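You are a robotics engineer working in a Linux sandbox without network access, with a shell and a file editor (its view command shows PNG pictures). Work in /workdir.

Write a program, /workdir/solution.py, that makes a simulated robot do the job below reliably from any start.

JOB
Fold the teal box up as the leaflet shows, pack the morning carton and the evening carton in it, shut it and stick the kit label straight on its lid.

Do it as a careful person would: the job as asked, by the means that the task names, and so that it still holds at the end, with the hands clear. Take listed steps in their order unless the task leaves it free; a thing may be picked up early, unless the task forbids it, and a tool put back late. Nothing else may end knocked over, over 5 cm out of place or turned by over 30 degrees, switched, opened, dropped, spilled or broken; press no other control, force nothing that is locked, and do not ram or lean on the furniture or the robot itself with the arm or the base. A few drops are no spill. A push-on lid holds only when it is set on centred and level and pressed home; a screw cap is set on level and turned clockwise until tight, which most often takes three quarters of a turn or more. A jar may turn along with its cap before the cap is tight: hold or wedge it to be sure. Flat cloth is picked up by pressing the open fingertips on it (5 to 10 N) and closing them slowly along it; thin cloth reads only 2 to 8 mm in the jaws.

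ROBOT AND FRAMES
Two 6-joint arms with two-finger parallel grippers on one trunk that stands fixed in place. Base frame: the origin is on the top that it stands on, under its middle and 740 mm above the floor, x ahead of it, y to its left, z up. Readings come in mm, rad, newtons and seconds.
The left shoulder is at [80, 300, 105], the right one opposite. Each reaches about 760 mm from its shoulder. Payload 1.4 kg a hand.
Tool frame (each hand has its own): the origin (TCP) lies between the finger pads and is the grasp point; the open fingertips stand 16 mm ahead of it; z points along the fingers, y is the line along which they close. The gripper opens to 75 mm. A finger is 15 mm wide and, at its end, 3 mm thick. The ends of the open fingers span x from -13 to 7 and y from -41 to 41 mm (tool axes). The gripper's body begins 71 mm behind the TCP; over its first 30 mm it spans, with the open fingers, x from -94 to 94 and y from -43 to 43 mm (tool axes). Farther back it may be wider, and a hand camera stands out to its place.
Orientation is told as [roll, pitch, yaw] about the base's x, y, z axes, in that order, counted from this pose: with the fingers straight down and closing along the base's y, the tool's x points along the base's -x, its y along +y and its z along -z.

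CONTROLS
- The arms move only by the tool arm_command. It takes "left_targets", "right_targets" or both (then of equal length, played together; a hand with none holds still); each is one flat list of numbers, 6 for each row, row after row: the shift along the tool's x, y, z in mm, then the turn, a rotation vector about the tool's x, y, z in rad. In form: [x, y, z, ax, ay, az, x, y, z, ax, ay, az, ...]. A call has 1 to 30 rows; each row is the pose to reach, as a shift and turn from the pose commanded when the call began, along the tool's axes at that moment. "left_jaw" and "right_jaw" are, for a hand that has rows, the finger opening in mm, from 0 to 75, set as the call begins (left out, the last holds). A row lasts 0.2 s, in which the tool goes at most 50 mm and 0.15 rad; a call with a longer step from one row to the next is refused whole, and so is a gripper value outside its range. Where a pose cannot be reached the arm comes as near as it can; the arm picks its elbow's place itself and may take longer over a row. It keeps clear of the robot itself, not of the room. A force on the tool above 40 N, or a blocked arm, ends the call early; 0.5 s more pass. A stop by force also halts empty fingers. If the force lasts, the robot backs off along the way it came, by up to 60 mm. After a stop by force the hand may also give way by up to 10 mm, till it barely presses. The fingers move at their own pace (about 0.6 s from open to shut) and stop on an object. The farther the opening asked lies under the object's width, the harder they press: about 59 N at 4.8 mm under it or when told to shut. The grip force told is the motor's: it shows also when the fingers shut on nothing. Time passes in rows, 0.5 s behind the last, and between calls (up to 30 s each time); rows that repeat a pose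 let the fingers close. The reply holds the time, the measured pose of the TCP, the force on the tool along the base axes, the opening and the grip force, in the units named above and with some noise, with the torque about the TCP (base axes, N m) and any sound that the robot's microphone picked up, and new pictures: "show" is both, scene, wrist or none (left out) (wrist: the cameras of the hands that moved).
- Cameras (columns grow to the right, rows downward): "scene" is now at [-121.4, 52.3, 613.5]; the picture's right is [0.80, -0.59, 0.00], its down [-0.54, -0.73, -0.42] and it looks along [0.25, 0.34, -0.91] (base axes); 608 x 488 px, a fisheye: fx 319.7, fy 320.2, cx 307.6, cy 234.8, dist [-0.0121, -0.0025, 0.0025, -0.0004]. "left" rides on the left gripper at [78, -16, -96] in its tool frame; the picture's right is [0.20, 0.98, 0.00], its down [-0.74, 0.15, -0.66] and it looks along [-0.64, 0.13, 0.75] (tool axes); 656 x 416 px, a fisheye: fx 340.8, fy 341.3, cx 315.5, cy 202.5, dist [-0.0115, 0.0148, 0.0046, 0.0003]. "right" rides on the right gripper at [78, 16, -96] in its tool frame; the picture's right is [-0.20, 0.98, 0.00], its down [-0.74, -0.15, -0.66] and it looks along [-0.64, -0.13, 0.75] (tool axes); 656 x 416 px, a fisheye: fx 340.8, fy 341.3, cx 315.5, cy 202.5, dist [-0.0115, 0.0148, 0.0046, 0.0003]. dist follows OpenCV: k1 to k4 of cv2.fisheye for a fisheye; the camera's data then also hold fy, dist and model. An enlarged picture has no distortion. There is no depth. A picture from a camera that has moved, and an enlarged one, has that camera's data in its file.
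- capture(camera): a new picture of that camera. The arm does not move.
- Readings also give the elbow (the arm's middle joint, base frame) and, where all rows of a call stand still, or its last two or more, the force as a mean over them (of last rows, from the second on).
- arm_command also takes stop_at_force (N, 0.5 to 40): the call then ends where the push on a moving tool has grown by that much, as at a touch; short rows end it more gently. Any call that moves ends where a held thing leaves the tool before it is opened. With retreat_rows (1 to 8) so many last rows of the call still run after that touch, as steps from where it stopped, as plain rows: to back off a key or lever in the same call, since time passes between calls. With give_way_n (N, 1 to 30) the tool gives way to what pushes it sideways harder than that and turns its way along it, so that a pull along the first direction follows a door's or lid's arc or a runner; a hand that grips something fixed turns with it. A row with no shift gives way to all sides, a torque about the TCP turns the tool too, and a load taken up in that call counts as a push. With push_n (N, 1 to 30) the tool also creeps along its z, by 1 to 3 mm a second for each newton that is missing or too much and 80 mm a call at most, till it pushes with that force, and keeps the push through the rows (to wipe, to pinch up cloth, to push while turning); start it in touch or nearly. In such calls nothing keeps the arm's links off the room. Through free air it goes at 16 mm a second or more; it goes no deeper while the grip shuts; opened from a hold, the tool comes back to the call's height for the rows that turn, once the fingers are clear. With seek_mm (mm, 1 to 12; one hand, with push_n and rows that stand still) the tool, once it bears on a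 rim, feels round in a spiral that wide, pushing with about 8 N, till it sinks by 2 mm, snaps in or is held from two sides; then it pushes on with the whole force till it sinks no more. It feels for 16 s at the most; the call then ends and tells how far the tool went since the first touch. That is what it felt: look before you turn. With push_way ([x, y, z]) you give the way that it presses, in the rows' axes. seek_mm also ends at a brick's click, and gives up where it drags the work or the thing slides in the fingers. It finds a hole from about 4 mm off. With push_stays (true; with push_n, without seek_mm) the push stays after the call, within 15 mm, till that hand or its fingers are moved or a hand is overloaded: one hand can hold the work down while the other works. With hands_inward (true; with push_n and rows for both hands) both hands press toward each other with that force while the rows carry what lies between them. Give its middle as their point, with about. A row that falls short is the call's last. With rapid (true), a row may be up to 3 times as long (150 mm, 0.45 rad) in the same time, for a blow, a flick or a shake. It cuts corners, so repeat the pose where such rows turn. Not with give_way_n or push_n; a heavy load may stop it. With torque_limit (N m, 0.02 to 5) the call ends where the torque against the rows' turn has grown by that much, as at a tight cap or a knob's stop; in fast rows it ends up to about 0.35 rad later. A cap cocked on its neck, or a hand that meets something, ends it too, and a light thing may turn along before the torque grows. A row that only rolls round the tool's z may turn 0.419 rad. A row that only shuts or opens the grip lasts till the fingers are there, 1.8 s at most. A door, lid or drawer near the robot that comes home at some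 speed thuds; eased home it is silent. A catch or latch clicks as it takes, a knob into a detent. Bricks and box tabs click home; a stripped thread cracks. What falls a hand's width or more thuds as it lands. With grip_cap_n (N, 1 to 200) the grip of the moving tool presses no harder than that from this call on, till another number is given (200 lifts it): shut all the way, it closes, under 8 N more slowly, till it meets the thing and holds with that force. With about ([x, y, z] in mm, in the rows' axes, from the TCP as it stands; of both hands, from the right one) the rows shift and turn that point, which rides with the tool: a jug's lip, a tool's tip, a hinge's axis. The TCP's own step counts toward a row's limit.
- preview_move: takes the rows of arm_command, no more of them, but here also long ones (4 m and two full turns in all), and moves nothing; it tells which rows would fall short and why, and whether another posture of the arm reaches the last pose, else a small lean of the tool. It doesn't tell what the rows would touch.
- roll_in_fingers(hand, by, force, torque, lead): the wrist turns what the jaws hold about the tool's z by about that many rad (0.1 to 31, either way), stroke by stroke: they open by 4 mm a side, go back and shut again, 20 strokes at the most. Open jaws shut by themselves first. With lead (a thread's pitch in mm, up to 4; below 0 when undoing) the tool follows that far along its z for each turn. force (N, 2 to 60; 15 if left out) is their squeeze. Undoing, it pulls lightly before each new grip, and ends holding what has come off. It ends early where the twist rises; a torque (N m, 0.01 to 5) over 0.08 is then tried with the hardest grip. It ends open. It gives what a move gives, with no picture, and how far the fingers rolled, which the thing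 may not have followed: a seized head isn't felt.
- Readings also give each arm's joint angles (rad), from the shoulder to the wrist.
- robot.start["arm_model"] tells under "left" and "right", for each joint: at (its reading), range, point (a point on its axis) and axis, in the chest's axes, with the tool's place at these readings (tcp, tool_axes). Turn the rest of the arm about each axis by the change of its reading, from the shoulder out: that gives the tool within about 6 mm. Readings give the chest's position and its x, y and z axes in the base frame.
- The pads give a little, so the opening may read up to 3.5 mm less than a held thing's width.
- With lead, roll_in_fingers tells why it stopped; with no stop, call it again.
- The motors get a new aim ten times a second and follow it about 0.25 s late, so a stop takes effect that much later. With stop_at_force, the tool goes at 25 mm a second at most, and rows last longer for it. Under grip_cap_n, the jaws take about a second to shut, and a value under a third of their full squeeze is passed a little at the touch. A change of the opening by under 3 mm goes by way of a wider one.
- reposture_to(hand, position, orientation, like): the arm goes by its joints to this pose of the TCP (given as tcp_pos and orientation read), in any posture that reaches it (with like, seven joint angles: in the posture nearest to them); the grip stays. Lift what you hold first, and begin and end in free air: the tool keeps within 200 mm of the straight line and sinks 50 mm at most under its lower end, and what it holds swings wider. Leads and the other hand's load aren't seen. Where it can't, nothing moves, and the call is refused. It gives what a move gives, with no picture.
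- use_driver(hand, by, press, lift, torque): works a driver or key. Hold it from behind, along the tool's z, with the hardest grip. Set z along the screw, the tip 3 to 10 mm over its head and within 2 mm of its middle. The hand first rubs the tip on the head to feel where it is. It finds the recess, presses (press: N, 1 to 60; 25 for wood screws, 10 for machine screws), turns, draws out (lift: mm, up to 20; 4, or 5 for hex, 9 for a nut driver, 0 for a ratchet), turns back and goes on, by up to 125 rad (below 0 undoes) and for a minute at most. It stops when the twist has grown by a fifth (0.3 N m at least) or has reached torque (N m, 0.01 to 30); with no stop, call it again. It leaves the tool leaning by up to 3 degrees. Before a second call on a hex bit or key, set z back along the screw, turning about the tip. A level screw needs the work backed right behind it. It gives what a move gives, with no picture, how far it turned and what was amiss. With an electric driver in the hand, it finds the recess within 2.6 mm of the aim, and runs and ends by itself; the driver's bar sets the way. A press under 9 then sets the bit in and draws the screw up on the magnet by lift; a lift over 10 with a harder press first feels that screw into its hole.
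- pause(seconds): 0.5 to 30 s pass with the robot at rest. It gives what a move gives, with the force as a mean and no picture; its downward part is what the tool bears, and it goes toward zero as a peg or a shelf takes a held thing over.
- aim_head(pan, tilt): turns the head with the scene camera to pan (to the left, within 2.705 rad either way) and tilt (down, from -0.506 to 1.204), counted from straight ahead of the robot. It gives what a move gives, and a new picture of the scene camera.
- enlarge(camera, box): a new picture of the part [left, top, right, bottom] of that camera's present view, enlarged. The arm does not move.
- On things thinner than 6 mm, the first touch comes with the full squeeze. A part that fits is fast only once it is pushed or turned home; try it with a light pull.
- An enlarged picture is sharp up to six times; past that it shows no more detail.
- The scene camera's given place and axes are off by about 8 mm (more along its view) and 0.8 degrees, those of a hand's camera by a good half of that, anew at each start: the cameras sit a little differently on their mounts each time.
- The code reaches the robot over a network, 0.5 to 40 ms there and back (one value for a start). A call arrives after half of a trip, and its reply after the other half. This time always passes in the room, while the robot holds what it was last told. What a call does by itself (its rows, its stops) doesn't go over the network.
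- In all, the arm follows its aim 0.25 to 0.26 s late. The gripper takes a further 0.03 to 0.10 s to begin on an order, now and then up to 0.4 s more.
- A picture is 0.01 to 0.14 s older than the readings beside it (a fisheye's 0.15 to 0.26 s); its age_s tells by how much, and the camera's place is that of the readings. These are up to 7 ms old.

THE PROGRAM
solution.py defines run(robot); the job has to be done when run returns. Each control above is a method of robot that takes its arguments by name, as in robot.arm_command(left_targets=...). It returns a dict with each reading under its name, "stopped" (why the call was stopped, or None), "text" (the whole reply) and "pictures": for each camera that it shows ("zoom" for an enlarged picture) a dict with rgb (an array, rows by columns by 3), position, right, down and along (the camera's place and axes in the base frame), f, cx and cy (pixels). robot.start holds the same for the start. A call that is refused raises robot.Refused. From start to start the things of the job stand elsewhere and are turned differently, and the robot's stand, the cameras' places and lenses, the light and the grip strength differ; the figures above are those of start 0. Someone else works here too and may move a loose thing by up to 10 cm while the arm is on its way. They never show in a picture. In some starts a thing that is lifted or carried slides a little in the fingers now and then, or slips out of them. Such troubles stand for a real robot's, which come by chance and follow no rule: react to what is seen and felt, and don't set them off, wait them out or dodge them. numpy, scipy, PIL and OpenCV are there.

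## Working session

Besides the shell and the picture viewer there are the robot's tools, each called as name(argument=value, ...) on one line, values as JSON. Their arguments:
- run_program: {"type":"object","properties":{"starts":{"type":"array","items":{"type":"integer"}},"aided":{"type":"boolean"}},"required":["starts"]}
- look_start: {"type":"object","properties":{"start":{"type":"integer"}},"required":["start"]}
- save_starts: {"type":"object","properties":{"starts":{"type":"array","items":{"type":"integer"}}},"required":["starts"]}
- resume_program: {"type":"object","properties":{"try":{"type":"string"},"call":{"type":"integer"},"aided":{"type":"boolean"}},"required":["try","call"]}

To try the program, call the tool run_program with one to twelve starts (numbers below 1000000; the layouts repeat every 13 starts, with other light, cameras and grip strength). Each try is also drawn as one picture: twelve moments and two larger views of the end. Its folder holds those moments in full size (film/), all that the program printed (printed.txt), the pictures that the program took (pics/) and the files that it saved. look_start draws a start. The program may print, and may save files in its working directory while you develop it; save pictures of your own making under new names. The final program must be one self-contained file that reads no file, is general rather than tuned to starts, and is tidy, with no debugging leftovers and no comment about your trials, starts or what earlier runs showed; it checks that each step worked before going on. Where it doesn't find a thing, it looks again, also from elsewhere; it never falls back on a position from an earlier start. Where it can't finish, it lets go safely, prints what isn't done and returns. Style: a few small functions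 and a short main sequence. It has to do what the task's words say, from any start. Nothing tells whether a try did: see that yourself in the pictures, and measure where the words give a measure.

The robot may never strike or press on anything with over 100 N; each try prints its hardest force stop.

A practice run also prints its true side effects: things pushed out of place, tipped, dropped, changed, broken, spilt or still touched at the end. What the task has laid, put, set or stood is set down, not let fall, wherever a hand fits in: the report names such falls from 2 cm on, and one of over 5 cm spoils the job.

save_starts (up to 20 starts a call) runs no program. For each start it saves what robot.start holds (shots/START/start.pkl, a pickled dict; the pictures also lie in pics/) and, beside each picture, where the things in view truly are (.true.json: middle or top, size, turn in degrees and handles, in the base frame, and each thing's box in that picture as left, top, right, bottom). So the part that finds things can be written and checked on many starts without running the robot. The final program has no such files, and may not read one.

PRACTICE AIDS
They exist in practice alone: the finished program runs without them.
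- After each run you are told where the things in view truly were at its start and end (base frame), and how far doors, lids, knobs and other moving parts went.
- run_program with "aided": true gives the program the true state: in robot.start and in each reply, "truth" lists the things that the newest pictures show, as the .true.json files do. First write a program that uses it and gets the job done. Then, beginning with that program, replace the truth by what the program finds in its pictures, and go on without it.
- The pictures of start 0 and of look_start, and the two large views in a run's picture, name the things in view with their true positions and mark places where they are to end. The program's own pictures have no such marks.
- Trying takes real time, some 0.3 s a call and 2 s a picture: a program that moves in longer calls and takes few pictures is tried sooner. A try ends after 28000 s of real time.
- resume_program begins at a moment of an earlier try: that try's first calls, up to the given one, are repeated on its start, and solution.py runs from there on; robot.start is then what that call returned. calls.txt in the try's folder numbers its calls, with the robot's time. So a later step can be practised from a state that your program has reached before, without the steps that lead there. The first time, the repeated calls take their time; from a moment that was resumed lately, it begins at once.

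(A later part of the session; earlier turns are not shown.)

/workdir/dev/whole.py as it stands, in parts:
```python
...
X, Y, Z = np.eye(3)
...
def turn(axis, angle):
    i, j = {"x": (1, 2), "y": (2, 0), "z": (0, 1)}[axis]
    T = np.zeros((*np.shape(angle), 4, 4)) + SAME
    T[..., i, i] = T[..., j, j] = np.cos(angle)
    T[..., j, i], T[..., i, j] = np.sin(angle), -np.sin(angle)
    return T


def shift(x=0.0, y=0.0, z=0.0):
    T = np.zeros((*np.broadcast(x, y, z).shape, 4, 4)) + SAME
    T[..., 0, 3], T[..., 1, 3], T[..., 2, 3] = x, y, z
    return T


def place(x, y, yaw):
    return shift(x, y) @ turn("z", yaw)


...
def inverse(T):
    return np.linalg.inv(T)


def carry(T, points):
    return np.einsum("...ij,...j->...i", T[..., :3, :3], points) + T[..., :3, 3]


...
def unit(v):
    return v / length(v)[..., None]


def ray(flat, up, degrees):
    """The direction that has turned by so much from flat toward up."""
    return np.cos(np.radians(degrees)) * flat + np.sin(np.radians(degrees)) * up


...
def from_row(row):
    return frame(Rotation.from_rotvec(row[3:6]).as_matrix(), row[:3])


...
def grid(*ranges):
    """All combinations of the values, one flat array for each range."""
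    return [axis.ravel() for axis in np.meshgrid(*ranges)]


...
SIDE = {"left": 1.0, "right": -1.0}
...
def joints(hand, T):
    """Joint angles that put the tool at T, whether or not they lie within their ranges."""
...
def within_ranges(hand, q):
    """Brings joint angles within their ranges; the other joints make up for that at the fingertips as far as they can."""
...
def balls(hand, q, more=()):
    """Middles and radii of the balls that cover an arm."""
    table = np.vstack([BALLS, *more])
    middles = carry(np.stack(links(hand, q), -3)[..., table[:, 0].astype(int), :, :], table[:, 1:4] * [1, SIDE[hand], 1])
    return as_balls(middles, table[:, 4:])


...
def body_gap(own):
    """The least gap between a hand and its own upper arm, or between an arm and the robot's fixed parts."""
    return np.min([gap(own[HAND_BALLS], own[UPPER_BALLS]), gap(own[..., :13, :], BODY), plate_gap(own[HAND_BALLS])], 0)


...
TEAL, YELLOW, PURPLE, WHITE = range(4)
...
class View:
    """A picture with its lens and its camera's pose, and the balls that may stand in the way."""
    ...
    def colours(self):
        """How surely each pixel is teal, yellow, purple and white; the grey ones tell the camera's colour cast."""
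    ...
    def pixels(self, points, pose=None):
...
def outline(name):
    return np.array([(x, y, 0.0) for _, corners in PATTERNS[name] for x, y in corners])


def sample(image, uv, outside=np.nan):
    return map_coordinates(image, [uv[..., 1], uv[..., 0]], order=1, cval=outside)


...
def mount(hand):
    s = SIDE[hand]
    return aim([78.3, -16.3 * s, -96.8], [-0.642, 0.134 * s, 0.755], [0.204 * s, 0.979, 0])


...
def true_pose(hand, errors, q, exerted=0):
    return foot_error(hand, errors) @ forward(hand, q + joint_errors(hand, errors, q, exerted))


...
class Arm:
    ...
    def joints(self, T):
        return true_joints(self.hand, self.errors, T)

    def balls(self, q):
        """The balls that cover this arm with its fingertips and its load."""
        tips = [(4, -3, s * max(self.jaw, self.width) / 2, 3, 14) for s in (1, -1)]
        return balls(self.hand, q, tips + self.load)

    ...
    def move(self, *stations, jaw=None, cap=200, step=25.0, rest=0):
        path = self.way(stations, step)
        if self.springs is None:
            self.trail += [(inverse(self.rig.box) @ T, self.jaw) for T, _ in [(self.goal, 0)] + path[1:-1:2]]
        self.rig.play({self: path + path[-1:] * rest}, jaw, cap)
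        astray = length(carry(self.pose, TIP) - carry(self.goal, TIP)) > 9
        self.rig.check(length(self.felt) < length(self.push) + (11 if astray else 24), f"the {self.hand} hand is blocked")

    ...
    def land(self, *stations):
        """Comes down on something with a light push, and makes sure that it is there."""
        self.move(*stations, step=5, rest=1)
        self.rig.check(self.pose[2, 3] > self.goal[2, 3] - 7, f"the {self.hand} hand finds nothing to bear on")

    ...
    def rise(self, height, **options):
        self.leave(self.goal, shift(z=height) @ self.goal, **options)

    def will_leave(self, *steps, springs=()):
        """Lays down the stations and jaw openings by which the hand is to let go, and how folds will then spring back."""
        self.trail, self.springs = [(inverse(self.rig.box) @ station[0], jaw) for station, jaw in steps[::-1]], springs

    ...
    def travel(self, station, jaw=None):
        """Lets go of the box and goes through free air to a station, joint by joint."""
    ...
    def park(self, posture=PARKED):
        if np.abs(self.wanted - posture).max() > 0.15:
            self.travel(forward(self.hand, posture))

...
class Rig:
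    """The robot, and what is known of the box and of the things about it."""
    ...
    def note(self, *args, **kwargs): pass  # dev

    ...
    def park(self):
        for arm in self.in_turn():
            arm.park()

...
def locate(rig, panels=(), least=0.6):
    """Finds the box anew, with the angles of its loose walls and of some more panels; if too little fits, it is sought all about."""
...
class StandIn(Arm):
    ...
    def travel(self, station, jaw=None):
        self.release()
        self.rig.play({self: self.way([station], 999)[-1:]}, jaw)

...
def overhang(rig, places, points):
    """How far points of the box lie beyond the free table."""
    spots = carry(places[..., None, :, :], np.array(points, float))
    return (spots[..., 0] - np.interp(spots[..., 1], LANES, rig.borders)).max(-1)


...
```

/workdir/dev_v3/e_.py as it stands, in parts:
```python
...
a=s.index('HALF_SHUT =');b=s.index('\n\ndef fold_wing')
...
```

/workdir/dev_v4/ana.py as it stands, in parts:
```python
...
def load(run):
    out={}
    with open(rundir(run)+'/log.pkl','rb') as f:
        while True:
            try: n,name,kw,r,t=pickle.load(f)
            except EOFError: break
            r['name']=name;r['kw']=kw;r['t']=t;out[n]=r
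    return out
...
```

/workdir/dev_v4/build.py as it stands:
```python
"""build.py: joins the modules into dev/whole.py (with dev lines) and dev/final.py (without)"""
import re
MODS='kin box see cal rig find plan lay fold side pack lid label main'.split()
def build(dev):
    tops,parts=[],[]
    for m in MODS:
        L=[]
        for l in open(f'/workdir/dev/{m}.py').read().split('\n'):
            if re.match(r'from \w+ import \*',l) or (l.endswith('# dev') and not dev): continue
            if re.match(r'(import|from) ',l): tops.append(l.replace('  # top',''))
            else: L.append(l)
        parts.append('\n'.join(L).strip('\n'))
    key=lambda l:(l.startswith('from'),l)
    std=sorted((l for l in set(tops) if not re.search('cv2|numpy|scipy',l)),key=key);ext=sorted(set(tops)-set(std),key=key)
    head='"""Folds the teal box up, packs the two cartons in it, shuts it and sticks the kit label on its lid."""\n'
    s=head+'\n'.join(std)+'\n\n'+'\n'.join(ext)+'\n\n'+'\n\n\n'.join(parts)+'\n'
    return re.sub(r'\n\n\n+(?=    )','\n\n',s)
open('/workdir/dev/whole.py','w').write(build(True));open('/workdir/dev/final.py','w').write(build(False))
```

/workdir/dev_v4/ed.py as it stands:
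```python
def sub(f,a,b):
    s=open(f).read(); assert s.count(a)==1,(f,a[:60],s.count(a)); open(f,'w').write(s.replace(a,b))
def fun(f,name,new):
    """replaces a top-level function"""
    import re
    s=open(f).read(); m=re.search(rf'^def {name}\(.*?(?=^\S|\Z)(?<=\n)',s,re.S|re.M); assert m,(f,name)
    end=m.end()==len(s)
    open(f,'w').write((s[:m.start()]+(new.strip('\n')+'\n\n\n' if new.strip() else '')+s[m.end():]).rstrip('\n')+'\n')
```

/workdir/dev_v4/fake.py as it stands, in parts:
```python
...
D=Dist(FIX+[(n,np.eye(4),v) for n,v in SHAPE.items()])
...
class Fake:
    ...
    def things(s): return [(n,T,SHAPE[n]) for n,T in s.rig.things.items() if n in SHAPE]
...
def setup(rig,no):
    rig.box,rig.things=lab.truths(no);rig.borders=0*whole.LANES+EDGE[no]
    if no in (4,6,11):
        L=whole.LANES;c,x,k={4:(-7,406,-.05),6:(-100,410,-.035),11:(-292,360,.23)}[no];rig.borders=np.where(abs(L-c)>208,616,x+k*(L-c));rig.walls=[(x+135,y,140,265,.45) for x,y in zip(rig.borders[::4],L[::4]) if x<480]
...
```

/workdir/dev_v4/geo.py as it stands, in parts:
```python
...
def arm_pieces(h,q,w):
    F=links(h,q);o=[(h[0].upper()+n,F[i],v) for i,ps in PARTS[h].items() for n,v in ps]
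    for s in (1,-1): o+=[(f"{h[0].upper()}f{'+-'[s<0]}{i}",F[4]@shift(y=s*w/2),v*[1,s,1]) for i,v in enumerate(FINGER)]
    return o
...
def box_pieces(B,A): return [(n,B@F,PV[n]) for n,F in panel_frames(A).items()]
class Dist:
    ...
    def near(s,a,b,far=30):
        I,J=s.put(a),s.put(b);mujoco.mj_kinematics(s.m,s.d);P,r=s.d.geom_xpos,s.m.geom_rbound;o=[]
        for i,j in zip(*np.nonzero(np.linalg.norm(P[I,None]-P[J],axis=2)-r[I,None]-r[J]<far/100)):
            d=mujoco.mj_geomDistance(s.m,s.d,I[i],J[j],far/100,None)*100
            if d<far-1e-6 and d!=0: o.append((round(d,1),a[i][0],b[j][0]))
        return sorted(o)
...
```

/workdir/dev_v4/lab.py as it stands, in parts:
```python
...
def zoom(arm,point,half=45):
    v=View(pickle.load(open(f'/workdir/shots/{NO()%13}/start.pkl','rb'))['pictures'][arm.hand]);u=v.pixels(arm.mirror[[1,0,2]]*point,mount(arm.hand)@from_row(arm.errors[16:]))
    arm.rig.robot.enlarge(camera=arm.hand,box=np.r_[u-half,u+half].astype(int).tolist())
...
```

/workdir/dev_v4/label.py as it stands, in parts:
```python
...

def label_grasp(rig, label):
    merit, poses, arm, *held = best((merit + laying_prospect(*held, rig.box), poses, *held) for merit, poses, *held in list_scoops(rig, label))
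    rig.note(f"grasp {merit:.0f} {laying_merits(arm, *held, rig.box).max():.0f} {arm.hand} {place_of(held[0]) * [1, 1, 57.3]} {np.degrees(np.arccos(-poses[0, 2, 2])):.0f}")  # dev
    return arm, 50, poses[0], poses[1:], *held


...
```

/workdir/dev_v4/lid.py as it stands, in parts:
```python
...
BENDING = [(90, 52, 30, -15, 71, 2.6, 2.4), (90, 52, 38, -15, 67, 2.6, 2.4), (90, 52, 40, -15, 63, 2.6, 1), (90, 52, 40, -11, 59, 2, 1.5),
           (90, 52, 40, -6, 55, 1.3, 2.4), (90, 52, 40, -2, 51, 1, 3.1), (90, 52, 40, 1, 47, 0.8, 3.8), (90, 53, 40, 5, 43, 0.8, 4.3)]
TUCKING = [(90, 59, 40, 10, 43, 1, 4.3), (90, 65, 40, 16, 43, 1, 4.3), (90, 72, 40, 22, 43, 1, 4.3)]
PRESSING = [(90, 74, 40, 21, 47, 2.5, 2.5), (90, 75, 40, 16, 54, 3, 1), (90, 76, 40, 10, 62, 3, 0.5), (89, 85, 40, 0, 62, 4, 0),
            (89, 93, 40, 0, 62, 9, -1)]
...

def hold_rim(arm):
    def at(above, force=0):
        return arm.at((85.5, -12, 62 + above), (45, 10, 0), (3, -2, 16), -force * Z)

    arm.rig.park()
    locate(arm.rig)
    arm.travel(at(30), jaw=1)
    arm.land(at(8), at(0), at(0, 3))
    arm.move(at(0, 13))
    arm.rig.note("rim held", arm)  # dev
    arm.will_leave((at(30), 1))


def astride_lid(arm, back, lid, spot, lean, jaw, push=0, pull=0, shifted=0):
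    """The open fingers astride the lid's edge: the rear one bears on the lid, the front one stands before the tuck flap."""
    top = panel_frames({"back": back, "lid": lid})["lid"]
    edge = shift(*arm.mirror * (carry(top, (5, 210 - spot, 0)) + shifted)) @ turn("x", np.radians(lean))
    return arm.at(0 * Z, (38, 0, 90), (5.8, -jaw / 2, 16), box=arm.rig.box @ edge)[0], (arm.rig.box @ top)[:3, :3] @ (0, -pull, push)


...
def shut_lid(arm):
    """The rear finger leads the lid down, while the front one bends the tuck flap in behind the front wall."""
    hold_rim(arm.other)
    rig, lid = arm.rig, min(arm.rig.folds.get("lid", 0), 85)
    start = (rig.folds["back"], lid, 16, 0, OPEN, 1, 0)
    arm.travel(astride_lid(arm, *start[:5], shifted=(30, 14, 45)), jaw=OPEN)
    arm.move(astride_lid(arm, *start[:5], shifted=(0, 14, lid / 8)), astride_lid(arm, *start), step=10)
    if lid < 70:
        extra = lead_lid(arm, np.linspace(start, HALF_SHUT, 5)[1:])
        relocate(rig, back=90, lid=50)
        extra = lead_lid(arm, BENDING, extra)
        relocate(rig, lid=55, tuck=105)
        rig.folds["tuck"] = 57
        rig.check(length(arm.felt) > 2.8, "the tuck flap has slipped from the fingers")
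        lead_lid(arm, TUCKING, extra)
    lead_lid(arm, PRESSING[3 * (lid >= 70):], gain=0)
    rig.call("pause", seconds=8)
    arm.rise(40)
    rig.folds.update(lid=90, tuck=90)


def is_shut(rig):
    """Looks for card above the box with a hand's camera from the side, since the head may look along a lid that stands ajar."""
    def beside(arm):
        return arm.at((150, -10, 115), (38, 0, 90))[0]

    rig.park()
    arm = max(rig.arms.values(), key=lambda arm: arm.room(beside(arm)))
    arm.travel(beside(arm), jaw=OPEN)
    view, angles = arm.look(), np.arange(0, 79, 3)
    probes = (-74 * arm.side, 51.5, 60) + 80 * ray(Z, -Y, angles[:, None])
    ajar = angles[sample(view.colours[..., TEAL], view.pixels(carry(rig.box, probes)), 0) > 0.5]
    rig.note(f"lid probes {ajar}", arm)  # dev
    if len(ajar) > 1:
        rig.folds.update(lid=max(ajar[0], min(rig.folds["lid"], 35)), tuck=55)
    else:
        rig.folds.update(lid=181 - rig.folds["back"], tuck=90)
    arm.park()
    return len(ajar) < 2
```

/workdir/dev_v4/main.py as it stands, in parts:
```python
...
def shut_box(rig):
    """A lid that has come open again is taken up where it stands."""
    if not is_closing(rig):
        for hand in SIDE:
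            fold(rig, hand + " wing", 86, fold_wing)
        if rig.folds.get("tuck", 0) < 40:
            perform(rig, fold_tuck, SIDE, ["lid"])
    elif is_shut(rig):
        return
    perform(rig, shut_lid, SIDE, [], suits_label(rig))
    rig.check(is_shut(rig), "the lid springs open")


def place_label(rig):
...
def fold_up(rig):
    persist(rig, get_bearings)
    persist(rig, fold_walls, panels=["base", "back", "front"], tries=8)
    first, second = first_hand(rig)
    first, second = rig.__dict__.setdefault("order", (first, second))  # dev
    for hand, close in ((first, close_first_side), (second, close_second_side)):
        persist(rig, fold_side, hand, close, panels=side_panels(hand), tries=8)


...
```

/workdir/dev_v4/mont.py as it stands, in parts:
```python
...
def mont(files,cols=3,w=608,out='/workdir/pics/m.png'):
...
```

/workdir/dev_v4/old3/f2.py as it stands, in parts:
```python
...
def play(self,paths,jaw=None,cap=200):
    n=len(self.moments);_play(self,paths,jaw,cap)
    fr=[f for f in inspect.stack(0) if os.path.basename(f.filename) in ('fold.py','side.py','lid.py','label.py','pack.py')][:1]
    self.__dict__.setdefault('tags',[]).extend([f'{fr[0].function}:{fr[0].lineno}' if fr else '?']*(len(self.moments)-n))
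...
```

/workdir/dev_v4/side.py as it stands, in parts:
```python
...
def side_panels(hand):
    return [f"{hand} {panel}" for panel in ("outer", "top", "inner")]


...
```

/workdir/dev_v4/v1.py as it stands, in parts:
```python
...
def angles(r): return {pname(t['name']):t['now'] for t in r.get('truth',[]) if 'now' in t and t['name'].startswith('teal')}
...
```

```bash
cd /workdir/dev; grep -A60 "rim held" ../runs/084_start70/out.txt | cut -c1-150 | sed 's/lW9[0-9]//;s/rW9[0-9]//' | head -48; python3 - <<'EOF'
import glob
from mont import mont
P=lambda n:sorted(glob.glob(f'/workdir/runs/087_start{n}/pics/*.png'))
d='/workdir/runs/087_start99/pics/'
p=P(96)
mont([d+'724_zoom.png',d+'738_zoom.png',d+'754_zoom.png',d+'785_zoom.png']+p[-19:-15],4,480,'/workdir/pics/a.png')
EOF
awk '$2>1085 && $2<1135 {printf "%s:%s%s ",$1,int($2),substr($4,1,1)}' ../runs/087_start96/calls.txt; ls ../runs/084_start70 | head -20; sed -n 1,12p calls.py | cut -c1-200
```

```text
[488] rim held l:(83.9 -8.8 65.0) e(-0.5 0.8 1.3) F(-0.7 -0.3 -12.7) w0.1  box[258,-114,2]-99/0 B88 F84 lI87 lT92  rT92  tuck53
[491] lid [13 17 -4 75] x[0. 0.] r:(7.4 37.0 139.6) e(2.4 1.0 -1.8) F(-0.3 -1.4 -0.5) w75.1  box[258,-114,2]-99/0 B91 F84 lI87 lT92  lid8 rT92 rW9
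[492] lid [26 18 -8 75] x[-0.2  0.6] r:(8.1 27.4 136.9) e(3.1 9.2 2.3) F(-1.3 -2.9 -2.0) w75.1  box[258,-114,2]-99/0 B91 F84 lI87 lT92  lid15 rT92
[493] lid [26 18 -8 75] x[-1.4  0.7] r:(8.8 21.6 135.6) e(3.8 3.5 0.9) F(-1.6 -3.2 -2.8) w75.1  box[256,-115,2]-100/0 B91 F84 lI87 lT92  lid18 rT9
[494] lid [ 39  19 -11  75] x[-1.8  0.8] r:(8.0 1.4 125.3) e(3.0 -1.1 1.1) F(-0.4 -2.5 -1.2) w75.1  box[256,-115,2]-100/0 B91 F84 lI87 lT92  lid34
[495] lid [ 52  20 -15  75] x[-1.6  0.5] r:(7.4 -9.9 108.6) e(2.4 0.3 -2.1) F(0.6 -1.8 -0.1) w75.1  box[256,-115,2]-100/0 B91 F84 lI87 lT92  lid48
[496] located q0.86 B(258.9 -120.7 -100.6) err(-0.3 -0.8 -0.1) B92/91 lid50/48 
[497] lid [ 52  30 -15  71] x[-1.6  1.3] r:(6.4 -6.8 102.1) e(1.4 -4.5 -2.4) F(1.2 -0.1 0.8) w71.3  box[255,-115,2]-100/0 F84 lI87 lT92  lid52 rT9
[498] lid [ 52  30 -15  71] x[-1.1  2. ] r:(6.1 -6.2 102.1) e(1.1 -3.9 -2.4) F(0.9 0.2 0.5) w71.3  box[255,-115,2]-100/0 F84 lI87 lT92  lid52 rT92
[499] lid [ 52  38 -15  67] x[-0.5  2.7] r:(3.3 2.9 98.3) e(-1.7 -1.0 -1.2) F(1.0 -0.0 0.1) w66.8  box[255,-115,2]-100/0 F84 lI87 lT92  lid49 rT92
[500] lid [ 52  40 -15  63] x[-0.4  3. ] r:(3.5 2.6 98.3) e(-1.5 -2.9 -0.0) F(0.8 -0.4 0.8) w63.3  box[255,-115,2]-101/0 B91 F84 lI87 lT92  lid50 
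[501] lid [ 52  40 -11  59] x[-0.   2.9] r:(2.5 0.6 102.3) e(-2.5 -4.9 4.0) F(-1.2 0.2 -3.4) w59.0  box[255,-115,2]-101/0 B91 F84 lI87 lT92  lid48
[502] lid [ 52  40 -11  59] x[0.6 1.3] r:(4.0 1.6 100.2) e(-1.0 -3.9 1.9) F(-0.2 0.7 -2.7) w59.3  box[255,-115,2]-101/0 B91 F84 lI87 lT92  lid48 r
[503] lid [52 40 -6 55] x[1.2 0.5] r:(4.4 3.6 100.1) e(-0.6 -1.9 1.8) F(-0.7 2.1 -3.2) w55.3  box[255,-115,2]-101/0 B91 F84 lI87 lT92  lid49 rT92 
[504] lid [52 40 -2 51] x[ 1.5 -0.2] r:(4.3 3.4 99.7) e(-0.7 -2.1 1.3) F(-0.5 3.1 -3.6) w51.5  box[255,-115,2]-101/0 B91 F84 lI87 lT92  lid50 rT92
[505] lid [52 40  1 47] x[ 1.9 -0.8] r:(7.7 20.0 100.7) e(2.7 14.5 2.4) F(-1.5 1.8 -4.5) w47.1  box[282,-122,2]-100/0 F84 lT92  lid54 rT92  tu
TROUBLE the hand has slid off the rim ['shut_lid', 'lead_lid']
[505] then l:(119.6 -33.6 7.2) e(33.9 -24.3 -56.5) F(-0.2 -0.2 -2.7) w0.1 r:(2.8 -3.5 102.3) e(2.0 14.5 1.1) F(-1.5 1.8 -4.5) w47.1  box[282,-122,2]-1
[510] located q0.82 B(278.7 -127.5 -101.9) err(-0.8 0.0 -0.4) B72/91 lid55/28 /97 rW85/94 
[513] lid probes [24 27 30 33 36 39 42 45 48 51 54 57 60 63 66 69] l:(150.1 -7.6 119.2) e(0.1 2.5 4.2) F(-0.5 -0.1 -0.9) w74.9  box[275,-122,2]-101/0 
[514] >> shut_lid right -26  
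[515] located q0.84 B(278.6 -127.8 -101.9) err(-0.4 0.0 -0.4) B86/91 
[518] rim held l:(81.5 -8.5 66.0) e(-2.9 1.0 2.3) F(0.9 -0.5 -11.6) w0.3  box[275,-122,2]-101/0 B91 F84 lT92  lid28 rT92  tuck56
[521] lid [39 17 -4 75] x[0. 0.] r:(7.5 5.2 123.9) e(2.5 -1.0 -3.7) F(-0.0 -0.9 -0.5) w74.8  box[275,-122,2]-101/0 B91 F84 lT92  lid34 rT92  t
[522] lid [44 18 -8 75] x[-0.  1.] r:(5.5 1.8 120.5) e(0.5 1.6 -1.8) F(1.1 -1.0 1.5) w74.8  box[275,-122,2]-101/0 B91 F84 lT92  lid38 rT92  tu
[523] lid [ 48  19 -11  75] x[-0.3  1.8] r:(4.9 -2.2 115.9) e(-0.1 3.1 -0.7) F(0.0 -1.2 -0.1) w74.9  box[275,-122,2]-101/0 B91 F84 lT92  lid42 rT9
[524] lid [ 52  20 -15  75] x[-0.7  2.1] r:(4.7 -6.0 110.3) e(-0.3 4.3 -0.3) F(0.0 -1.6 -0.5) w74.9  box[275,-122,2]-101/0 B91 F84 lT92  lid47 rT9
[525] lid [ 52  20 -15  75] x[-1.2  2.4] r:(4.7 -6.0 110.2) e(-0.3 4.2 -0.4) F(0.2 -2.0 -0.0) w74.9  box[275,-122,2]-101/0 B91 F84 lT92  lid47 rT9
[526] located q0.86 B(278.5 -128.3 -102.1) err(0.0 0.0 -0.5) B93/91 lid50/47 
[527] lid [ 52  30 -15  71] x[-1.8  2.8] r:(2.5 -6.1 106.4) e(-2.5 -3.7 2.0) F(0.6 -0.6 -0.6) w71.0  box[275,-122,2]-101/0 B91 F84 lT92  lid50 rT9
[528] lid [ 52  30 -15  71] x[-1.3  2. ] r:(2.0 -5.2 105.4) e(-3.0 -2.8 0.9) F(0.2 -0.5 -2.0) w71.0  box[275,-122,2]-101/0 B91 F84 lT92  lid50 rT9
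[529] lid [ 52  38 -15  67] x[-0.9  1.5] r:(3.3 3.4 100.8) e(-1.7 -0.6 1.2) F(-1.0 -0.9 -3.8) w66.8  box[275,-122,2]-101/0 F84 lT92  lid48 rT92 rW
[530] lid [ 52  40 -15  63] x[-0.9  1.1] r:(3.5 3.1 99.0) e(-1.5 -2.4 0.7) F(0.5 -1.1 -1.1) w62.9  box[275,-122,2]-101/0 B91 F84 lT92  lid49 rT92 
[531] lid [ 52  40 -11  59] x[-0.6  0.8] r:(4.8 -0.4 98.6) e(-0.2 -6.0 0.2) F(-0.8 -0.2 -3.8) w58.9  box[275,-122,2]-102/0 F84 lT92  lid51 rT92 rW
[532] lid [ 52  40 -11  59] x[0.2 0.4] r:(5.8 0.3 98.3) e(0.8 -5.2 -0.1) F(-0.8 0.3 -3.6) w58.9  box[275,-122,2]-102/0 F84 lT92  lid51 rT92  t
[533] lid [52 40 -6 55] x[0.8 0.2] r:(6.6 1.9 98.0) e(1.6 -3.6 -0.4) F(-1.6 1.9 -4.5) w55.1  box[275,-122,2]-102/0 F84 lT92  lid52 rT92  tuck7
[534] lid [52 40 -2 51] x[ 1.3 -0. ] r:(6.4 1.7 98.6) e(1.4 -3.9 0.3) F(-1.7 3.1 -5.4) w51.4  box[275,-122,2]-101/0 F84 lT92  lid52  tuck88
[535] lid [52 40 -2 51] x[ 1.9 -0.5] r:(6.9 2.7 98.4) e(1.9 -2.8 0.1) F(-1.0 3.4 -3.9) w51.4  box[275,-122,2]-101/0 F84 lT92  lid52  tuck90
[536] lid [52 40  1 47] x[ 2.3 -0.8] r:(6.6 3.2 97.7) e(1.6 -2.3 -0.6) F(-1.6 4.5 -5.6) w47.7  box[275,-122,2]-101/0 F84 lT92  lid53  tuck102
[537] lid [53 40  5 43] x[ 2.6 -0.9] r:(9.7 10.4 97.0) e(4.7 5.5 -0.5) F(-1.1 3.7 -3.8) w42.9  box[285,-123,2]-95/0 F84 lT92  lid55  tuck105
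[538] lid [53 40  5 43] x[ 1.6 -0. ] r:(10.1 10.7 96.8) e(5.1 5.8 -0.7) F(-0.7 2.7 -2.3) w42.9  box[285,-123,2]-95/0 F84 lT92  lid55  tuck105
[539] located q0.85 B(288.5 -128.4 -95.6) err(-1.0 -0.1 -0.1) lid55/55 tuck105/105 
[540] lid [59 40 10 43] x[0.5 0.9] r:(6.7 -1.3 92.5) e(1.7 -2.6 0.1) F(-0.8 3.6 -2.5) w42.9  box[285,-123,2]-95/0 F84 lT92  lid59  tuck106
[541] lid [65 40 16 43] x[0.9 0.6] r:(6.3 -3.8 87.1) e(1.3 -2.0 0.1) F(-1.7 4.9 -4.2) w42.8  box[286,-123,2]-95/0 F84 lT92  lid64  tuck109
[542] lid [72 40 22 43] x[1.4 0.2] r:(8.2 -0.8 82.3) e(3.2 3.9 2.0) F(-1.7 4.7 -3.9) w42.8  box[291,-123,2]-92/0 F84 lT92  lid69  tuck109
[543] lid [72 40 22 43] x[0.7 0.4] r:(8.6 -0.6 82.4) e(3.6 4.0 2.1) F(-1.1 3.5 -2.6) w42.8  box[291,-123,2]-92/0 F84 lT92  lid69  tuck108
[544] lid [74 40 21 47] x[0. 0.] r:(9.0 -0.9 78.3) e(4.0 4.4 -0.1) F(-0.0 0.0 -1.5) w47.2  box[291,-123,2]-92/0 F84 lT92  lid73  tuck99
[545] lid [75 40 16 54] x[0. 0.] r:(7.1 2.8 79.0) e(2.1 8.4 1.7) F(0.9 -2.2 -0.2) w54.4  box[291,-123,2]-92/0 F84 lT92  lid72  tuck98
431:1085a 432:1085e 433:1087a 434:1090a 435:1093a 436:1093e 437:1096a 438:1098a 439:1100a 440:1104a 441:1106a 442:1108a 443:1109a 444:1110a 445:1111a 446:1113a 447:1114a 448:1114e 449:1115a 450:1116a 451:1117a 452:1118a 453:1119a 454:1120a 455:1120a 456:1121a 457:1122a 458:1123a 459:1124a 460:1125a 461:1125a 462:1126a 463:1126e 464:1127a 465:1131a 1027.7.save
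1078.2.save
1149.7.save
119.1.save
1311.9.save
1322.5.save
257.9.save
295.7.save
341.8.save
386.2.save
471.8.save
497.6.save
547.3.save
574.0.save
621.5.save
648.6.save
699.3.save
815.2.save
816.2.save
848.2.save
"""calls.py RUN A B: truth and forces per call"""
from ana import *
from lab import tline
L=load(sys.argv[1])
for n in range(int(sys.argv[2]),int(sys.argv[3])+1):
    r=L[n]
    if 'left_force' in r: print(n,r['name'],r['clock'],*[f"{h[0]}:{np.round(r[h+'_tcp_pos'])} F{r[h+'_force']} w{r[h+'_gripper_width']}" for h in SIDE],tline(r),r['stopped'] or '')
```

View /workdir/pics/a.png

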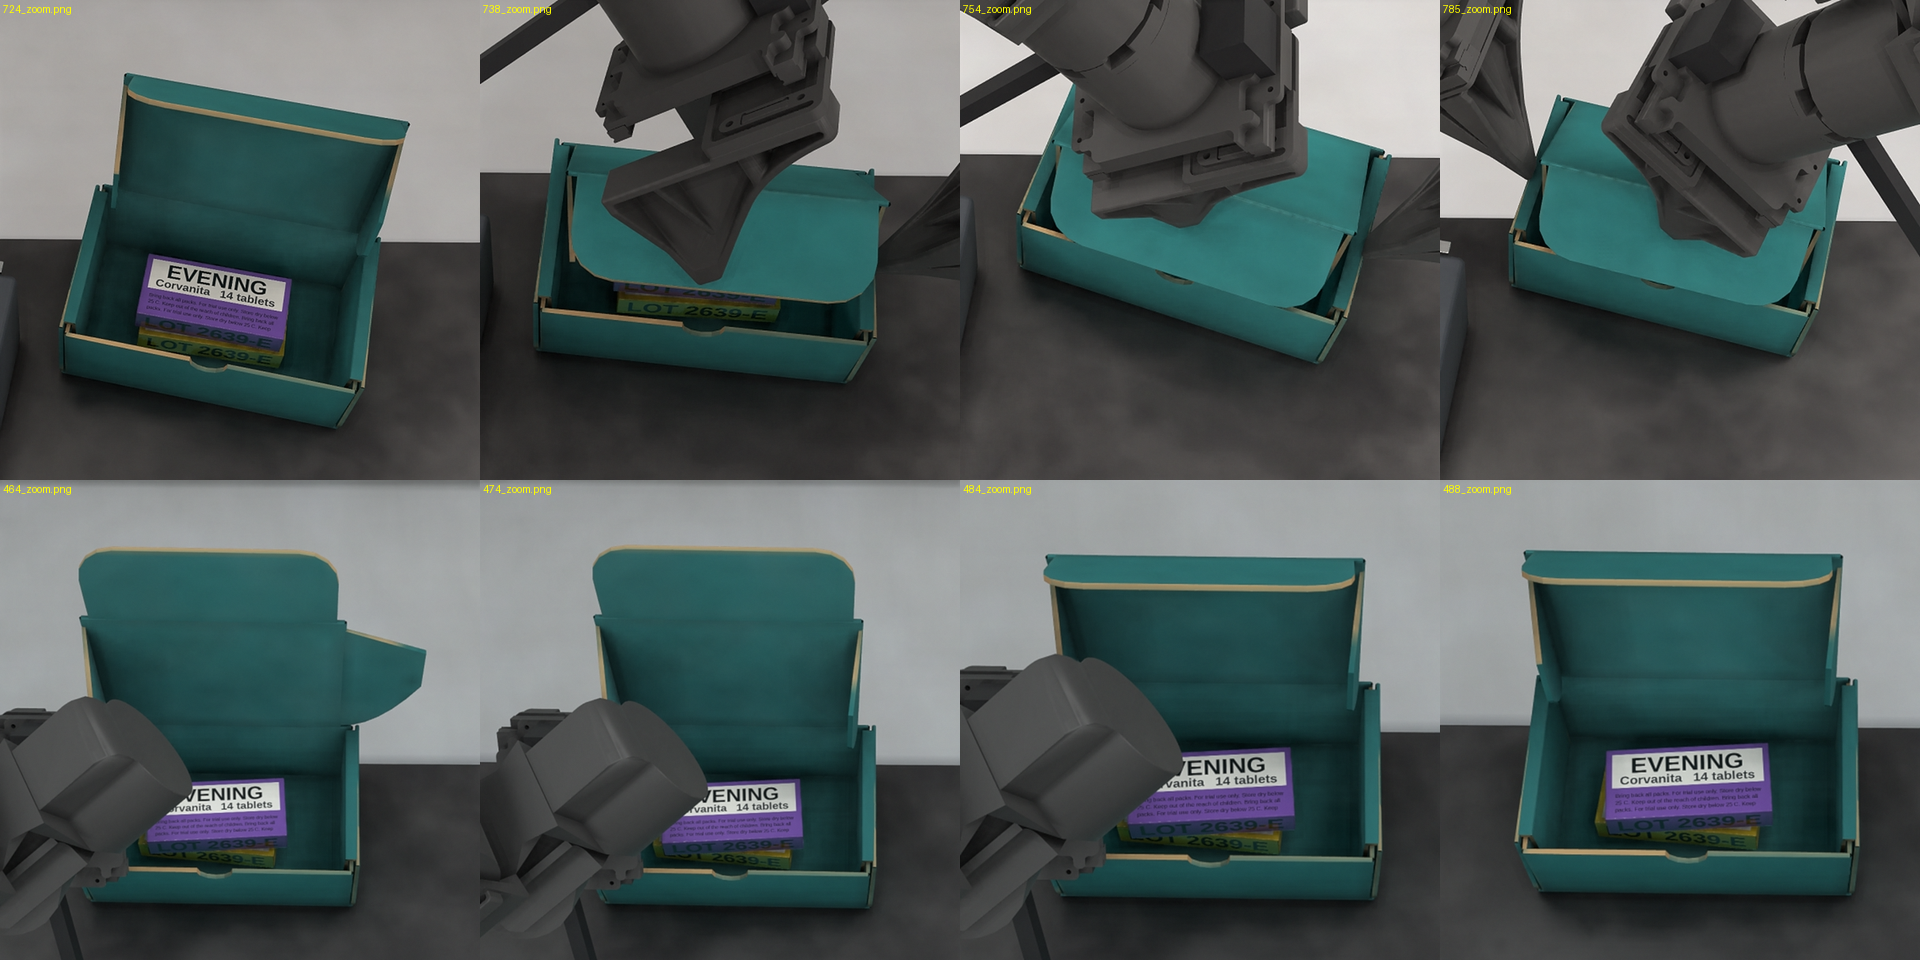

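```bash
cd /workdir/dev; cat > e_.py <<'EOF'
from ed import *
fun('lid.py','hold_rim','''def hold_rim(arm, force):
    def at(above, force=0):
        return arm.at((84.7, -12, 62 + above), (45, 10, 0), (3, -2, 16), -force * Z)

    arm.rig.park()
    locate(arm.rig)
    arm.travel(at(30), jaw=1)
    arm.land(at(8), at(0), at(0, 3))
    arm.move(at(0, force))
    arm.rig.note("rim held", arm)  # dev
    arm.will_leave((at(30), 1))


def draw_back(arm):
    """Draws this hand's side of the box back by its rim, if it has been pushed over the table's edge."""
    rig = arm.rig
    if (over := overhang(rig, rig.box, [arm.mirror * (85, 51.5, 0)])) > 14:
        hold_rim(arm, 7)
        start = arm.pose
        arm.move((shift(-min(over, 35)) @ arm.goal, arm.push - 2.5 * X), step=4)
        pivot, spin = arm.mirror * (-50, 0, 0), arm.side * (arm.pose - start)[0, 3] / 135
        arm.rise(30)
        rig.box = rig.box @ shift(*pivot) @ turn("z", spin) @ shift(*-pivot)
        arm.park()
        locate(rig)''')
sub('lid.py','(5, 210 - spot, 0)','(-20, 210 - spot, 0)')
sub('lid.py','''the front one stands before the tuck flap."""''','''the front one stands before the tuck flap.

    They work near the hand that holds the rim, so that they do not swing the box round it.
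    """''')
sub('lid.py','    hold_rim(arm.other)\n','''    failed = any(attempt == (shut_lid, hand) for attempt, _ in arm.rig.mishaps[:-1] for hand in SIDE)
    hold_rim(arm.other, 20 if failed else 16)
''')
sub('lid.py','''    probes = (-74 * arm.side, 51.5, 60) + 80 * ray(Z, -Y, angles[:, None])
    ajar = angles[sample(view.colours[..., TEAL], view.pixels(carry(rig.box, probes)), 0) > 0.5]''',
'''    # A lid shows as teal all along a line from its hinge, which the small drawings on the leaflet do not.
    probes = (-74 * arm.side, 51.5, 60) + np.arange(30, 81, 5)[:, None, None] * ray(Z, -Y, angles[:, None])
    ajar = angles[sample(view.colours[..., TEAL], view.pixels(carry(rig.box, probes)), 0).min(0) > 0.5]''')
sub('main.py','''    elif is_shut(rig):
        return
''','''    elif is_shut(rig):
        return
    else:
        for arm in rig.arms.values():
            draw_back(arm)
''')
sub('main.py','panels=side_panels(hand), tries=8','panels=side_panels(hand), tries=12')
sub('label.py','''def label_grasp(rig, label):''','''def vantage(arm, label, T):
    """The pose nearest to T, in the label's frame, from which the hand's camera has the label well within its picture."""
    aside, pitch = grid((0, 15, 30), (0, 0.12, 0.24))
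    q = within_ranges(arm.hand, arm.joints(label @ T @ shift(aside) @ turn("y", pitch)))
    poses = inverse(label) @ true_pose(arm.hand, arm.errors, q)
    rays = unit(carry(inverse(poses @ mount(arm.hand))[:, None], outline("label")))
    margin = 34 - np.degrees(np.abs(np.arctan2(rays[..., 1], rays[..., 2]))).max(1)
    arm.rig.note(f"vantage {margin.round()} {body_gap(balls(arm.hand, q)).round()}")  # dev
    return poses[np.argmax(np.minimum(margin, 8) + np.minimum(body_gap(balls(arm.hand, q)), 10) - aside / 20 - 8 * pitch)]


def label_grasp(rig, label):''')
sub('label.py','return arm, 50, poses[0], poses[1:], *held','return arm, 50, vantage(arm, label, poses[0]), poses[1:], *held')
EOF
python3 e_.py; python3 build.py
cat > t_.py <<'EOF'
import sys,os,time,numpy as np,inspect,json,glob
import fake,lab,whole as W
from geo import *
from PIL import Image
B={11:(235,6,-52),4:(276,-10,-78),6:(263,-35,-91),1:(246,-79,-91),2:(253,-80,-91),8:(258,-110,-94),9:(242,-53,-87),12:(249,47,-81),0:(269,91,-81),3:(251,49,-94),5:(280,63,-86),7:(259,59,-72),10:(250,0,-90)}
def mk(no):
    f=fake.Fake(no);rig=W.Rig(f);fake.setup(rig,no)
    for n in ('morning','evening'): rig.things.pop(n)
    rig.folds={n:90 for n in W.PANELS if n!='base'};rig.box=W.place(*np.array(B[no])*[1,1,1/57.3]);return rig
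def pic(f):
    p=json.load(open(f[:-3]+'json'));p['rgb']=np.array(Image.open(f).convert('RGB'));return W.View(p)
if sys.argv[1]=='v':
  for no in (7,0,1,2,3,4,5,6,8,9,10,11,12):
    rig=mk(no);rig.note=lambda s,*a:print(no,s,flush=True) if 'vant' in s else 0;W.label_grasp(rig,rig.things['label'])
else:
    rig=mk(6);a=rig.arms['left'];src=inspect.getsource(W.astride_lid)
    for x in (5,-20):
        exec(src.replace('(-20, 210','(%d, 210'%x),W.__dict__);o=[]
        for st,tuck in [((88,0,16,0,75),55),((90,26,18,-8,75),55),(W.HALF_SHUT,55),(W.BENDING[2],57),(W.BENDING[-1],105),(W.TUCKING[-1],108),(W.PRESSING[-1],88)]:
            p=arm_pieces('left',W.joints('left',W.astride_lid(a,*st)[0]),st[4])
            o.append([(round(d),n,b) for d,n,b in fake.D.near([i for i in p[3:] if i[0][1]!='f'],box_pieces(rig.box,{**rig.folds,'back':st[0],'lid':st[1],'tuck':tuck}),40)[:1]])
        print(x,o)
    import ana
    for n,c in ((65,490),(66,556),(67,555),(68,499),(69,502),(70,488),(71,594),(73,681),(74,512),(75,442)):
        L=ana.load(f'84_{n}');print(n,round(max(np.linalg.norm(L[i][h+'_force']) for i in range(c,c+25) for h in W.SIDE if 'left_force' in L[i])),end='; ')
    print();r=np.random.default_rng(0);ang=np.arange(0,79,3)
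    for f,box,side in (('102/pics/779_left',(235,6,-52),-1),('102/pics/855_left',(235,6,-52),-1),('99/pics/762_left',(272,-112,-108),-1),('99/pics/794_right',(280,-112,-98),1)):
        v=pic(f'/workdir/runs/087_start{f}.png');P=v.pose;o=[]
        for k in range(12):
            v.pose=P@W.from_row(np.r_[0,0,0,r.normal(0,.025,3)])
            pr=(-74*side,51.5,60)+np.arange(30,81,5)[:,None,None]*W.ray(W.Z,-W.Y,ang[:,None])
            s=W.sample(v.colours[...,W.TEAL],v.pixels(W.carry(W.place(*np.array(box)*[1,1,1/57.3]),pr)),0)
            o.append(f'{(s[-1]>.5).sum()}/{(s.min(0)>.5).sum()}@{ang[s.min(0)>.5][:1]}')
        print(f,*o)
EOF
export OMP_NUM_THREADS=1; (timeout 30 python3 t_.py v > /tmp/a.txt 2>&1 &  timeout 30 python3 t_.py b > /tmp/b.txt 2>&1; wait); cat /tmp/a.txt /tmp/b.txt; grep -v '# dev$' side.py
python3 - <<'EOF'
import glob,re
from mont import mont
fs=[]
for n,ts in ((95,(786,830,912)),(102,(787,871,950,1035,1176)),(94,(765,))):
    C=[l.split() for l in open(f'/workdir/runs/087_start{n}/calls.txt')];C=[c for c in C if c[0].isdigit()]
    E=[float(c[1]) for c in C if c[3]=='enlarge'];Z=sorted(glob.glob(f'/workdir/runs/087_start{n}/pics/*zoom.png'))
    for t in ts: fs.append(Z[max(i for i,e in enumerate(E) if e<t+.6)])
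mont(fs,5,380,'/workdir/pics/a.png')
EOF
```

```text
7 vantage [-4.  1.  5. -2.  2.  6. -1.  4.  8.] [59. 50. 42. 66. 57. 49. 71. 61. 52.]
0 vantage [ 0.  4.  8.  4.  8. 11.  7. 11. 15.] [32. 32. 30. 21. 25. 31. 11. 15. 21.]
1 vantage [ 3.  7. 10.  7. 10. 14. 10. 14. 17.] [182. 168. 154. 196. 183. 169. 177. 179. 180.]
2 vantage [ 2.  5.  9.  5.  9. 12.  9. 12. 16.] [178. 166. 154. 158. 158. 159. 138. 138. 139.]
3 vantage [-4. -0.  4. -2.  2.  6. -0.  4.  8.] [18. 12.  4. 25. 18. 11. 30. 22. 14.]
4 vantage [ 2.  6.  9.  2.  6. 10.  3.  7. 11.] [31. 21. 11. 35. 25. 16. 38. 28. 19.]
5 vantage [-4.  0.  4. -2.  2.  6. -0.  4.  8.] [36. 29. 20. 43. 35. 28. 48. 39. 30.]
6 vantage [-2.  2.  6. -1.  3.  7.  0.  4.  8.] [42. 33. 24. 46. 37. 28. 49. 40. 31.]
8 vantage [ 2.  5.  9.  5.  9. 12.  9. 12. 16.] [146. 132. 118. 161. 147. 132. 176. 162. 148.]
9 vantage [ 2.  5.  9.  5.  9. 12.  9. 12. 16.] [117. 113. 111. 116. 111. 107. 117. 111. 105.]
10 vantage [-3.  0.  4. -2.  2.  6. -0.  4.  7.] [52. 44. 35. 56. 48. 39. 58. 51. 42.]
11 vantage [ 1.  4.  7.  3.  7. 10.  5.  8. 11.] [33. 24. 15. 38. 29. 20. 42. 33. 23.]
12 vantage [-3.  1.  5. -2.  2.  6. -1.  3.  7.] [53. 45. 37. 60. 51. 43. 65. 56. 46.]
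5 [[(16, 'Lplate', 'tuck')], [], [], [], [(38, 'Lplate', 'tuck')], [(38, 'Lplate', 'lid')], []]
-20 [[(16, 'Lplate', 'tuck')], [], [], [(39, 'Lcam', 'lid')], [(36, 'Lcam', 'left wing')], [(36, 'Lcam', 'lid')], [(38, 'Lcam', 'left top')]]
65 15; 66 15; 67 15; 68 15; 69 14; 70 15; 71 15; 73 16; 74 15; 75 14; 
102/pics/779_left 14/5@[66] 12/5@[66] 9/3@[72] 12/8@[57] 12/11@[48] 12/7@[60] 12/5@[66] 10/2@[75] 10/3@[72] 12/7@[60] 14/8@[57] 12/4@[69]
102/pics/855_left 14/7@[60] 9/2@[75] 8/3@[72] 14/6@[63] 8/1@[78] 15/8@[57] 16/8@[57] 11/4@[69] 10/6@[63] 14/6@[63] 7/2@[75] 14/11@[48]
99/pics/762_left 15/15@[36] 18/18@[27] 15/15@[18] 18/18@[27] 20/20@[21] 14/13@[42] 16/16@[18] 19/19@[24] 17/17@[30] 20/20@[21] 16/16@[33] 18/18@[27]
99/pics/794_right 16/13@[12] 0/0@[] 2/0@[] 0/0@[] 0/0@[] 9/7@[15] 15/12@[15] 4/4@[9] 12/10@[27] 7/6@[36] 15/14@[15] 0/0@[]
from fold import *

# ---- The double side walls ----


def side_panels(hand):
    return [f"{hand} {panel}" for panel in ("outer", "top", "inner")]


def behind_side(arm, angle, force=0, shifted=0):
    where = (88.2, -26, 1.5) + 104 * ray(X, Z, angle) + shifted
    return arm.at(where, (np.interp(angle, [20, 90], [42, 10]), angle / 3.5, (angle - 96) / 4), TIP, force * ray(X, Z, angle + 90))


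def raise_side(arm):
    """The other hand lifts the box, so that this one gets under the flat side wall and can bend it up."""
    holder, held = arm.other, on_side if arm.rig.folds.get(arm.other.hand + " inner", 0) > 75 else on_front
    take_hold(holder, held)
    arm.travel(behind_side(arm, 10, shifted=38 * X + 50 * Z), jaw=1)
    holder.move(held(holder), held(holder, 72), held(holder, 72, lifted=55), step=12)
    arm.move(behind_side(arm, 10, shifted=38 * X), behind_side(arm, 10), step=14)
    arm.rig.play({arm: arm.way([behind_side(arm, 20, 0.7)], 9), holder: holder.way([held(holder, 72), held(holder, 72, 6)], 9)})
    arm.move(*[behind_side(arm, angle, 0.9) for angle in range(30, 91, 10)])
    holder.move(held(holder, force=8), rest=15)
    arm.rig.folds[arm.hand + " outer"] = 48
    arm.leave(*[behind_side(arm, angle) for angle in range(80, 35, -10)], behind_side(arm, 40, shifted=30 * X + 30 * Z))


def wedge_ears(arm):
    """Drags the back wall upright by its ear and bears on both ears with the fingers' flat, which keeps both walls up.

    The nearer to the wall the fingers land on the ear, the more they raise it.
    """
    def at(angle, push=(0, 0, 0), shifted=0):
        return arm.at((86, 38.5, 1.5) + 58 * ray(Y, Z, angle) + shifted, (65, 30, 0), (-5, -5.3, -2), push)

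    start, lead = np.clip(arm.rig.folds["back"], 66, 82) + 37 - arm.bias, 1.5 * Y
    arm.travel(at(start, shifted=30 * Z), jaw=1)
    for most in (1.8, 3, 99):
        arm.land(at(start, shifted=lead + 8 * Z), at(start, shifted=lead), at(start, -3.5 * Z, lead))
        if abs(short := arm.where(pose=at(start)[0])[1] - arm.where()[1]) < most:
            break
        arm.move(at(start, shifted=lead + 8 * Z))
        lead = lead + 0.8 * short * Y
    arm.move(*[at(angle, (0, 0.02 * (100 - angle), -5)) for angle in np.linspace(start, 131, 8)], at(131, -13 * Z), rest=1)
    arm.will_leave((at(131, shifted=10 * Z), 1), (at(131, shifted=(45, -15, 28)), 1), springs={"back": 75})
    arm.rig.folds["back"] = 87


def prop_walls(arm):
    """Props the front and the back wall with the other hand. Too low, their ears block the side's top; too high, they do themselves."""
    rig, prop = arm.rig, arm.other
    take_hold(arm, on_front)
    arm.move(on_front(arm, 89, 8))
    prop.release()
    locate(rig)
    wedge_ears(prop)
    rig.folds["front"], prop.springs["front"] = 87, 60
    arm.will_leave((on_front(arm, 89, above=50), 30))
    arm.park()
    locate(rig, ["front"])
    short, bias = 87.5 - rig.folds["back"], prop.bias
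    prop.bias = np.clip(bias + 0.6 * short, -5, 5)
    # A wall that the prop does not hold up has a splayed ear, which is then folded anew.
    for wall, splayed in (("front", rig.folds["front"] < 81), ("back", short > 4 and bias > 2)):
        if splayed:
            rig.folds[f"{prop.hand} {wall} ear"] = 70
    rig.check(rig.folds["front"] >= 81 and abs(short) <= 4, "the front and the back wall do not stand upright")


def astride(arm, depth, lean, jaw, push=(-1.5, 0, 0), angle=90):
    """The outer fingertip against the outer wall, so far below its top."""
    where = (89.7, -8, 1.5) + (59 - depth) * ray(X, Z, angle)
    return arm.at(where, (lean, 28, 0), (0.5, -jaw / 2, 16), push)


def roll_over(arm):
    """Pushes the outer wall upright and the inner one over its top, and ends with the fingers astride them."""
    def rolling(angle, jaw=0):
        way = ray(X, Z, angle + 90)
        return arm.at((88, -8, 60.6) + 46 * ray(X, Z, angle) - 4 * way, (12, 28, 0), (0.5, jaw / 2, 16), 1.4 * way - 0.3 * X)

    arm.clicked = False
    outer, top, inner = (arm.rig.folds.get(name, 0) for name in side_panels(arm.hand))
    if top + inner < 80:
        arm.travel(behind_side(arm, 30, shifted=35 * X + 30 * Z), jaw=1)
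        arm.move(*[behind_side(arm, angle, 0.7) for angle in np.linspace(30, 90, 8)])
        arm.move(*[rolling(angle) for angle in range(95, 150, 6)], rolling(150, 18))
        # The fingers are quicker than the arm, so they open by steps, with the arm a step ahead.
        for jaw in (25, 50, OPEN):
            arm.move(rolling(150 + jaw / 25, min(jaw + 18, OPEN)), jaw=jaw, rest=1)
        arm.move(*[rolling(angle, OPEN) for angle in range(157, 190, 4)])
    elif outer < 75:
        arm.travel(astride(arm, -45, 45, OPEN, 0 * X, 32), jaw=OPEN)
        arm.move(*[astride(arm, 13, np.interp(angle, [45, 90], [45, 12]), OPEN, -0.5 * X, angle) for angle in range(30, 91, 10)])
    else:
        arm.travel(astride(arm, -30, 12, 30, 0 * X), jaw=60)
        arm.move(astride(arm, 13, 12, 30, 0 * X), step=12)
    arm.move(astride(arm, 13, 12, 46), astride(arm, 15, 12, 46), astride(arm, 18, 12, 46), jaw=46, rest=2)
    arm.rig.check(arm.pose[2, 3] < arm.goal[2, 3] + 14, f"the {arm.hand} side catches on the ears")
    arm.rig.call("pause", seconds=9)


def seat_tab(arm):
    """Squeezes the two walls lightly and strokes down them, which sinks the tab into its slot, then presses it home."""
    def stroke(depth, force=0):
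        return arm.at((85, -28 + 0.53 * max(depth, 38), 60.6 - depth), (0, 28, 0), TIP, (0, 0.3 * force, -force))

    def on_top(height, force=0):
        return arm.at((80.5, -5, height), (66, 25, 0), (-4, -4.3, 2), (0.1 * force, 0, -force))

    rig = arm.rig
    rig.folds.update(dict.fromkeys(side_panels(arm.hand), 90))
    arm.will_leave((stroke(-22), 46))
    arm.move(astride(arm, 26, 4, 46), astride(arm, 38, -3, 46, (-1, 0, -4)), step=8)
    for _ in range(2):
        arm.move(astride(arm, 38, -3, 36, (-0.5, 0, -2)), jaw=36)
        arm.move(*[astride(arm, 38, -2, jaw, -2 * Z) for jaw in (28, 20, 12)], *[stroke(38, force) for force in (2, 3, 5)],
                 *[stroke(depth, 7) for depth in range(41, 53, 2)], stroke(51, 4), jaw=8.9, cap=25)
        if arm.clicked:
            break
    rig.check(arm.clicked or arm.squeeze > 1.5, f"the {arm.hand} side's walls are not between the fingers")
    arm.will_leave((stroke(-22), 30))
    arm.travel(on_top(85), jaw=1)
    arm.land(on_top(70), on_top(62, 3))
    arm.move(on_top(62, 14), rest=4)
    arm.leave(on_top(63), on_top(85))
    rig.check(arm.clicked, f"the {arm.hand} tab did not click into its slot")


def close_first_side(arm):
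    """The front and the back wall have to be held up until the side is clamped."""
    prop_walls(arm)
    roll_over(arm)
    seat_tab(arm)
    arm.other.springs = {}
    grip_side(arm)


def close_second_side(arm):
    take_hold(arm.other, on_side)
    roll_over(arm)
    seat_tab(arm)
```

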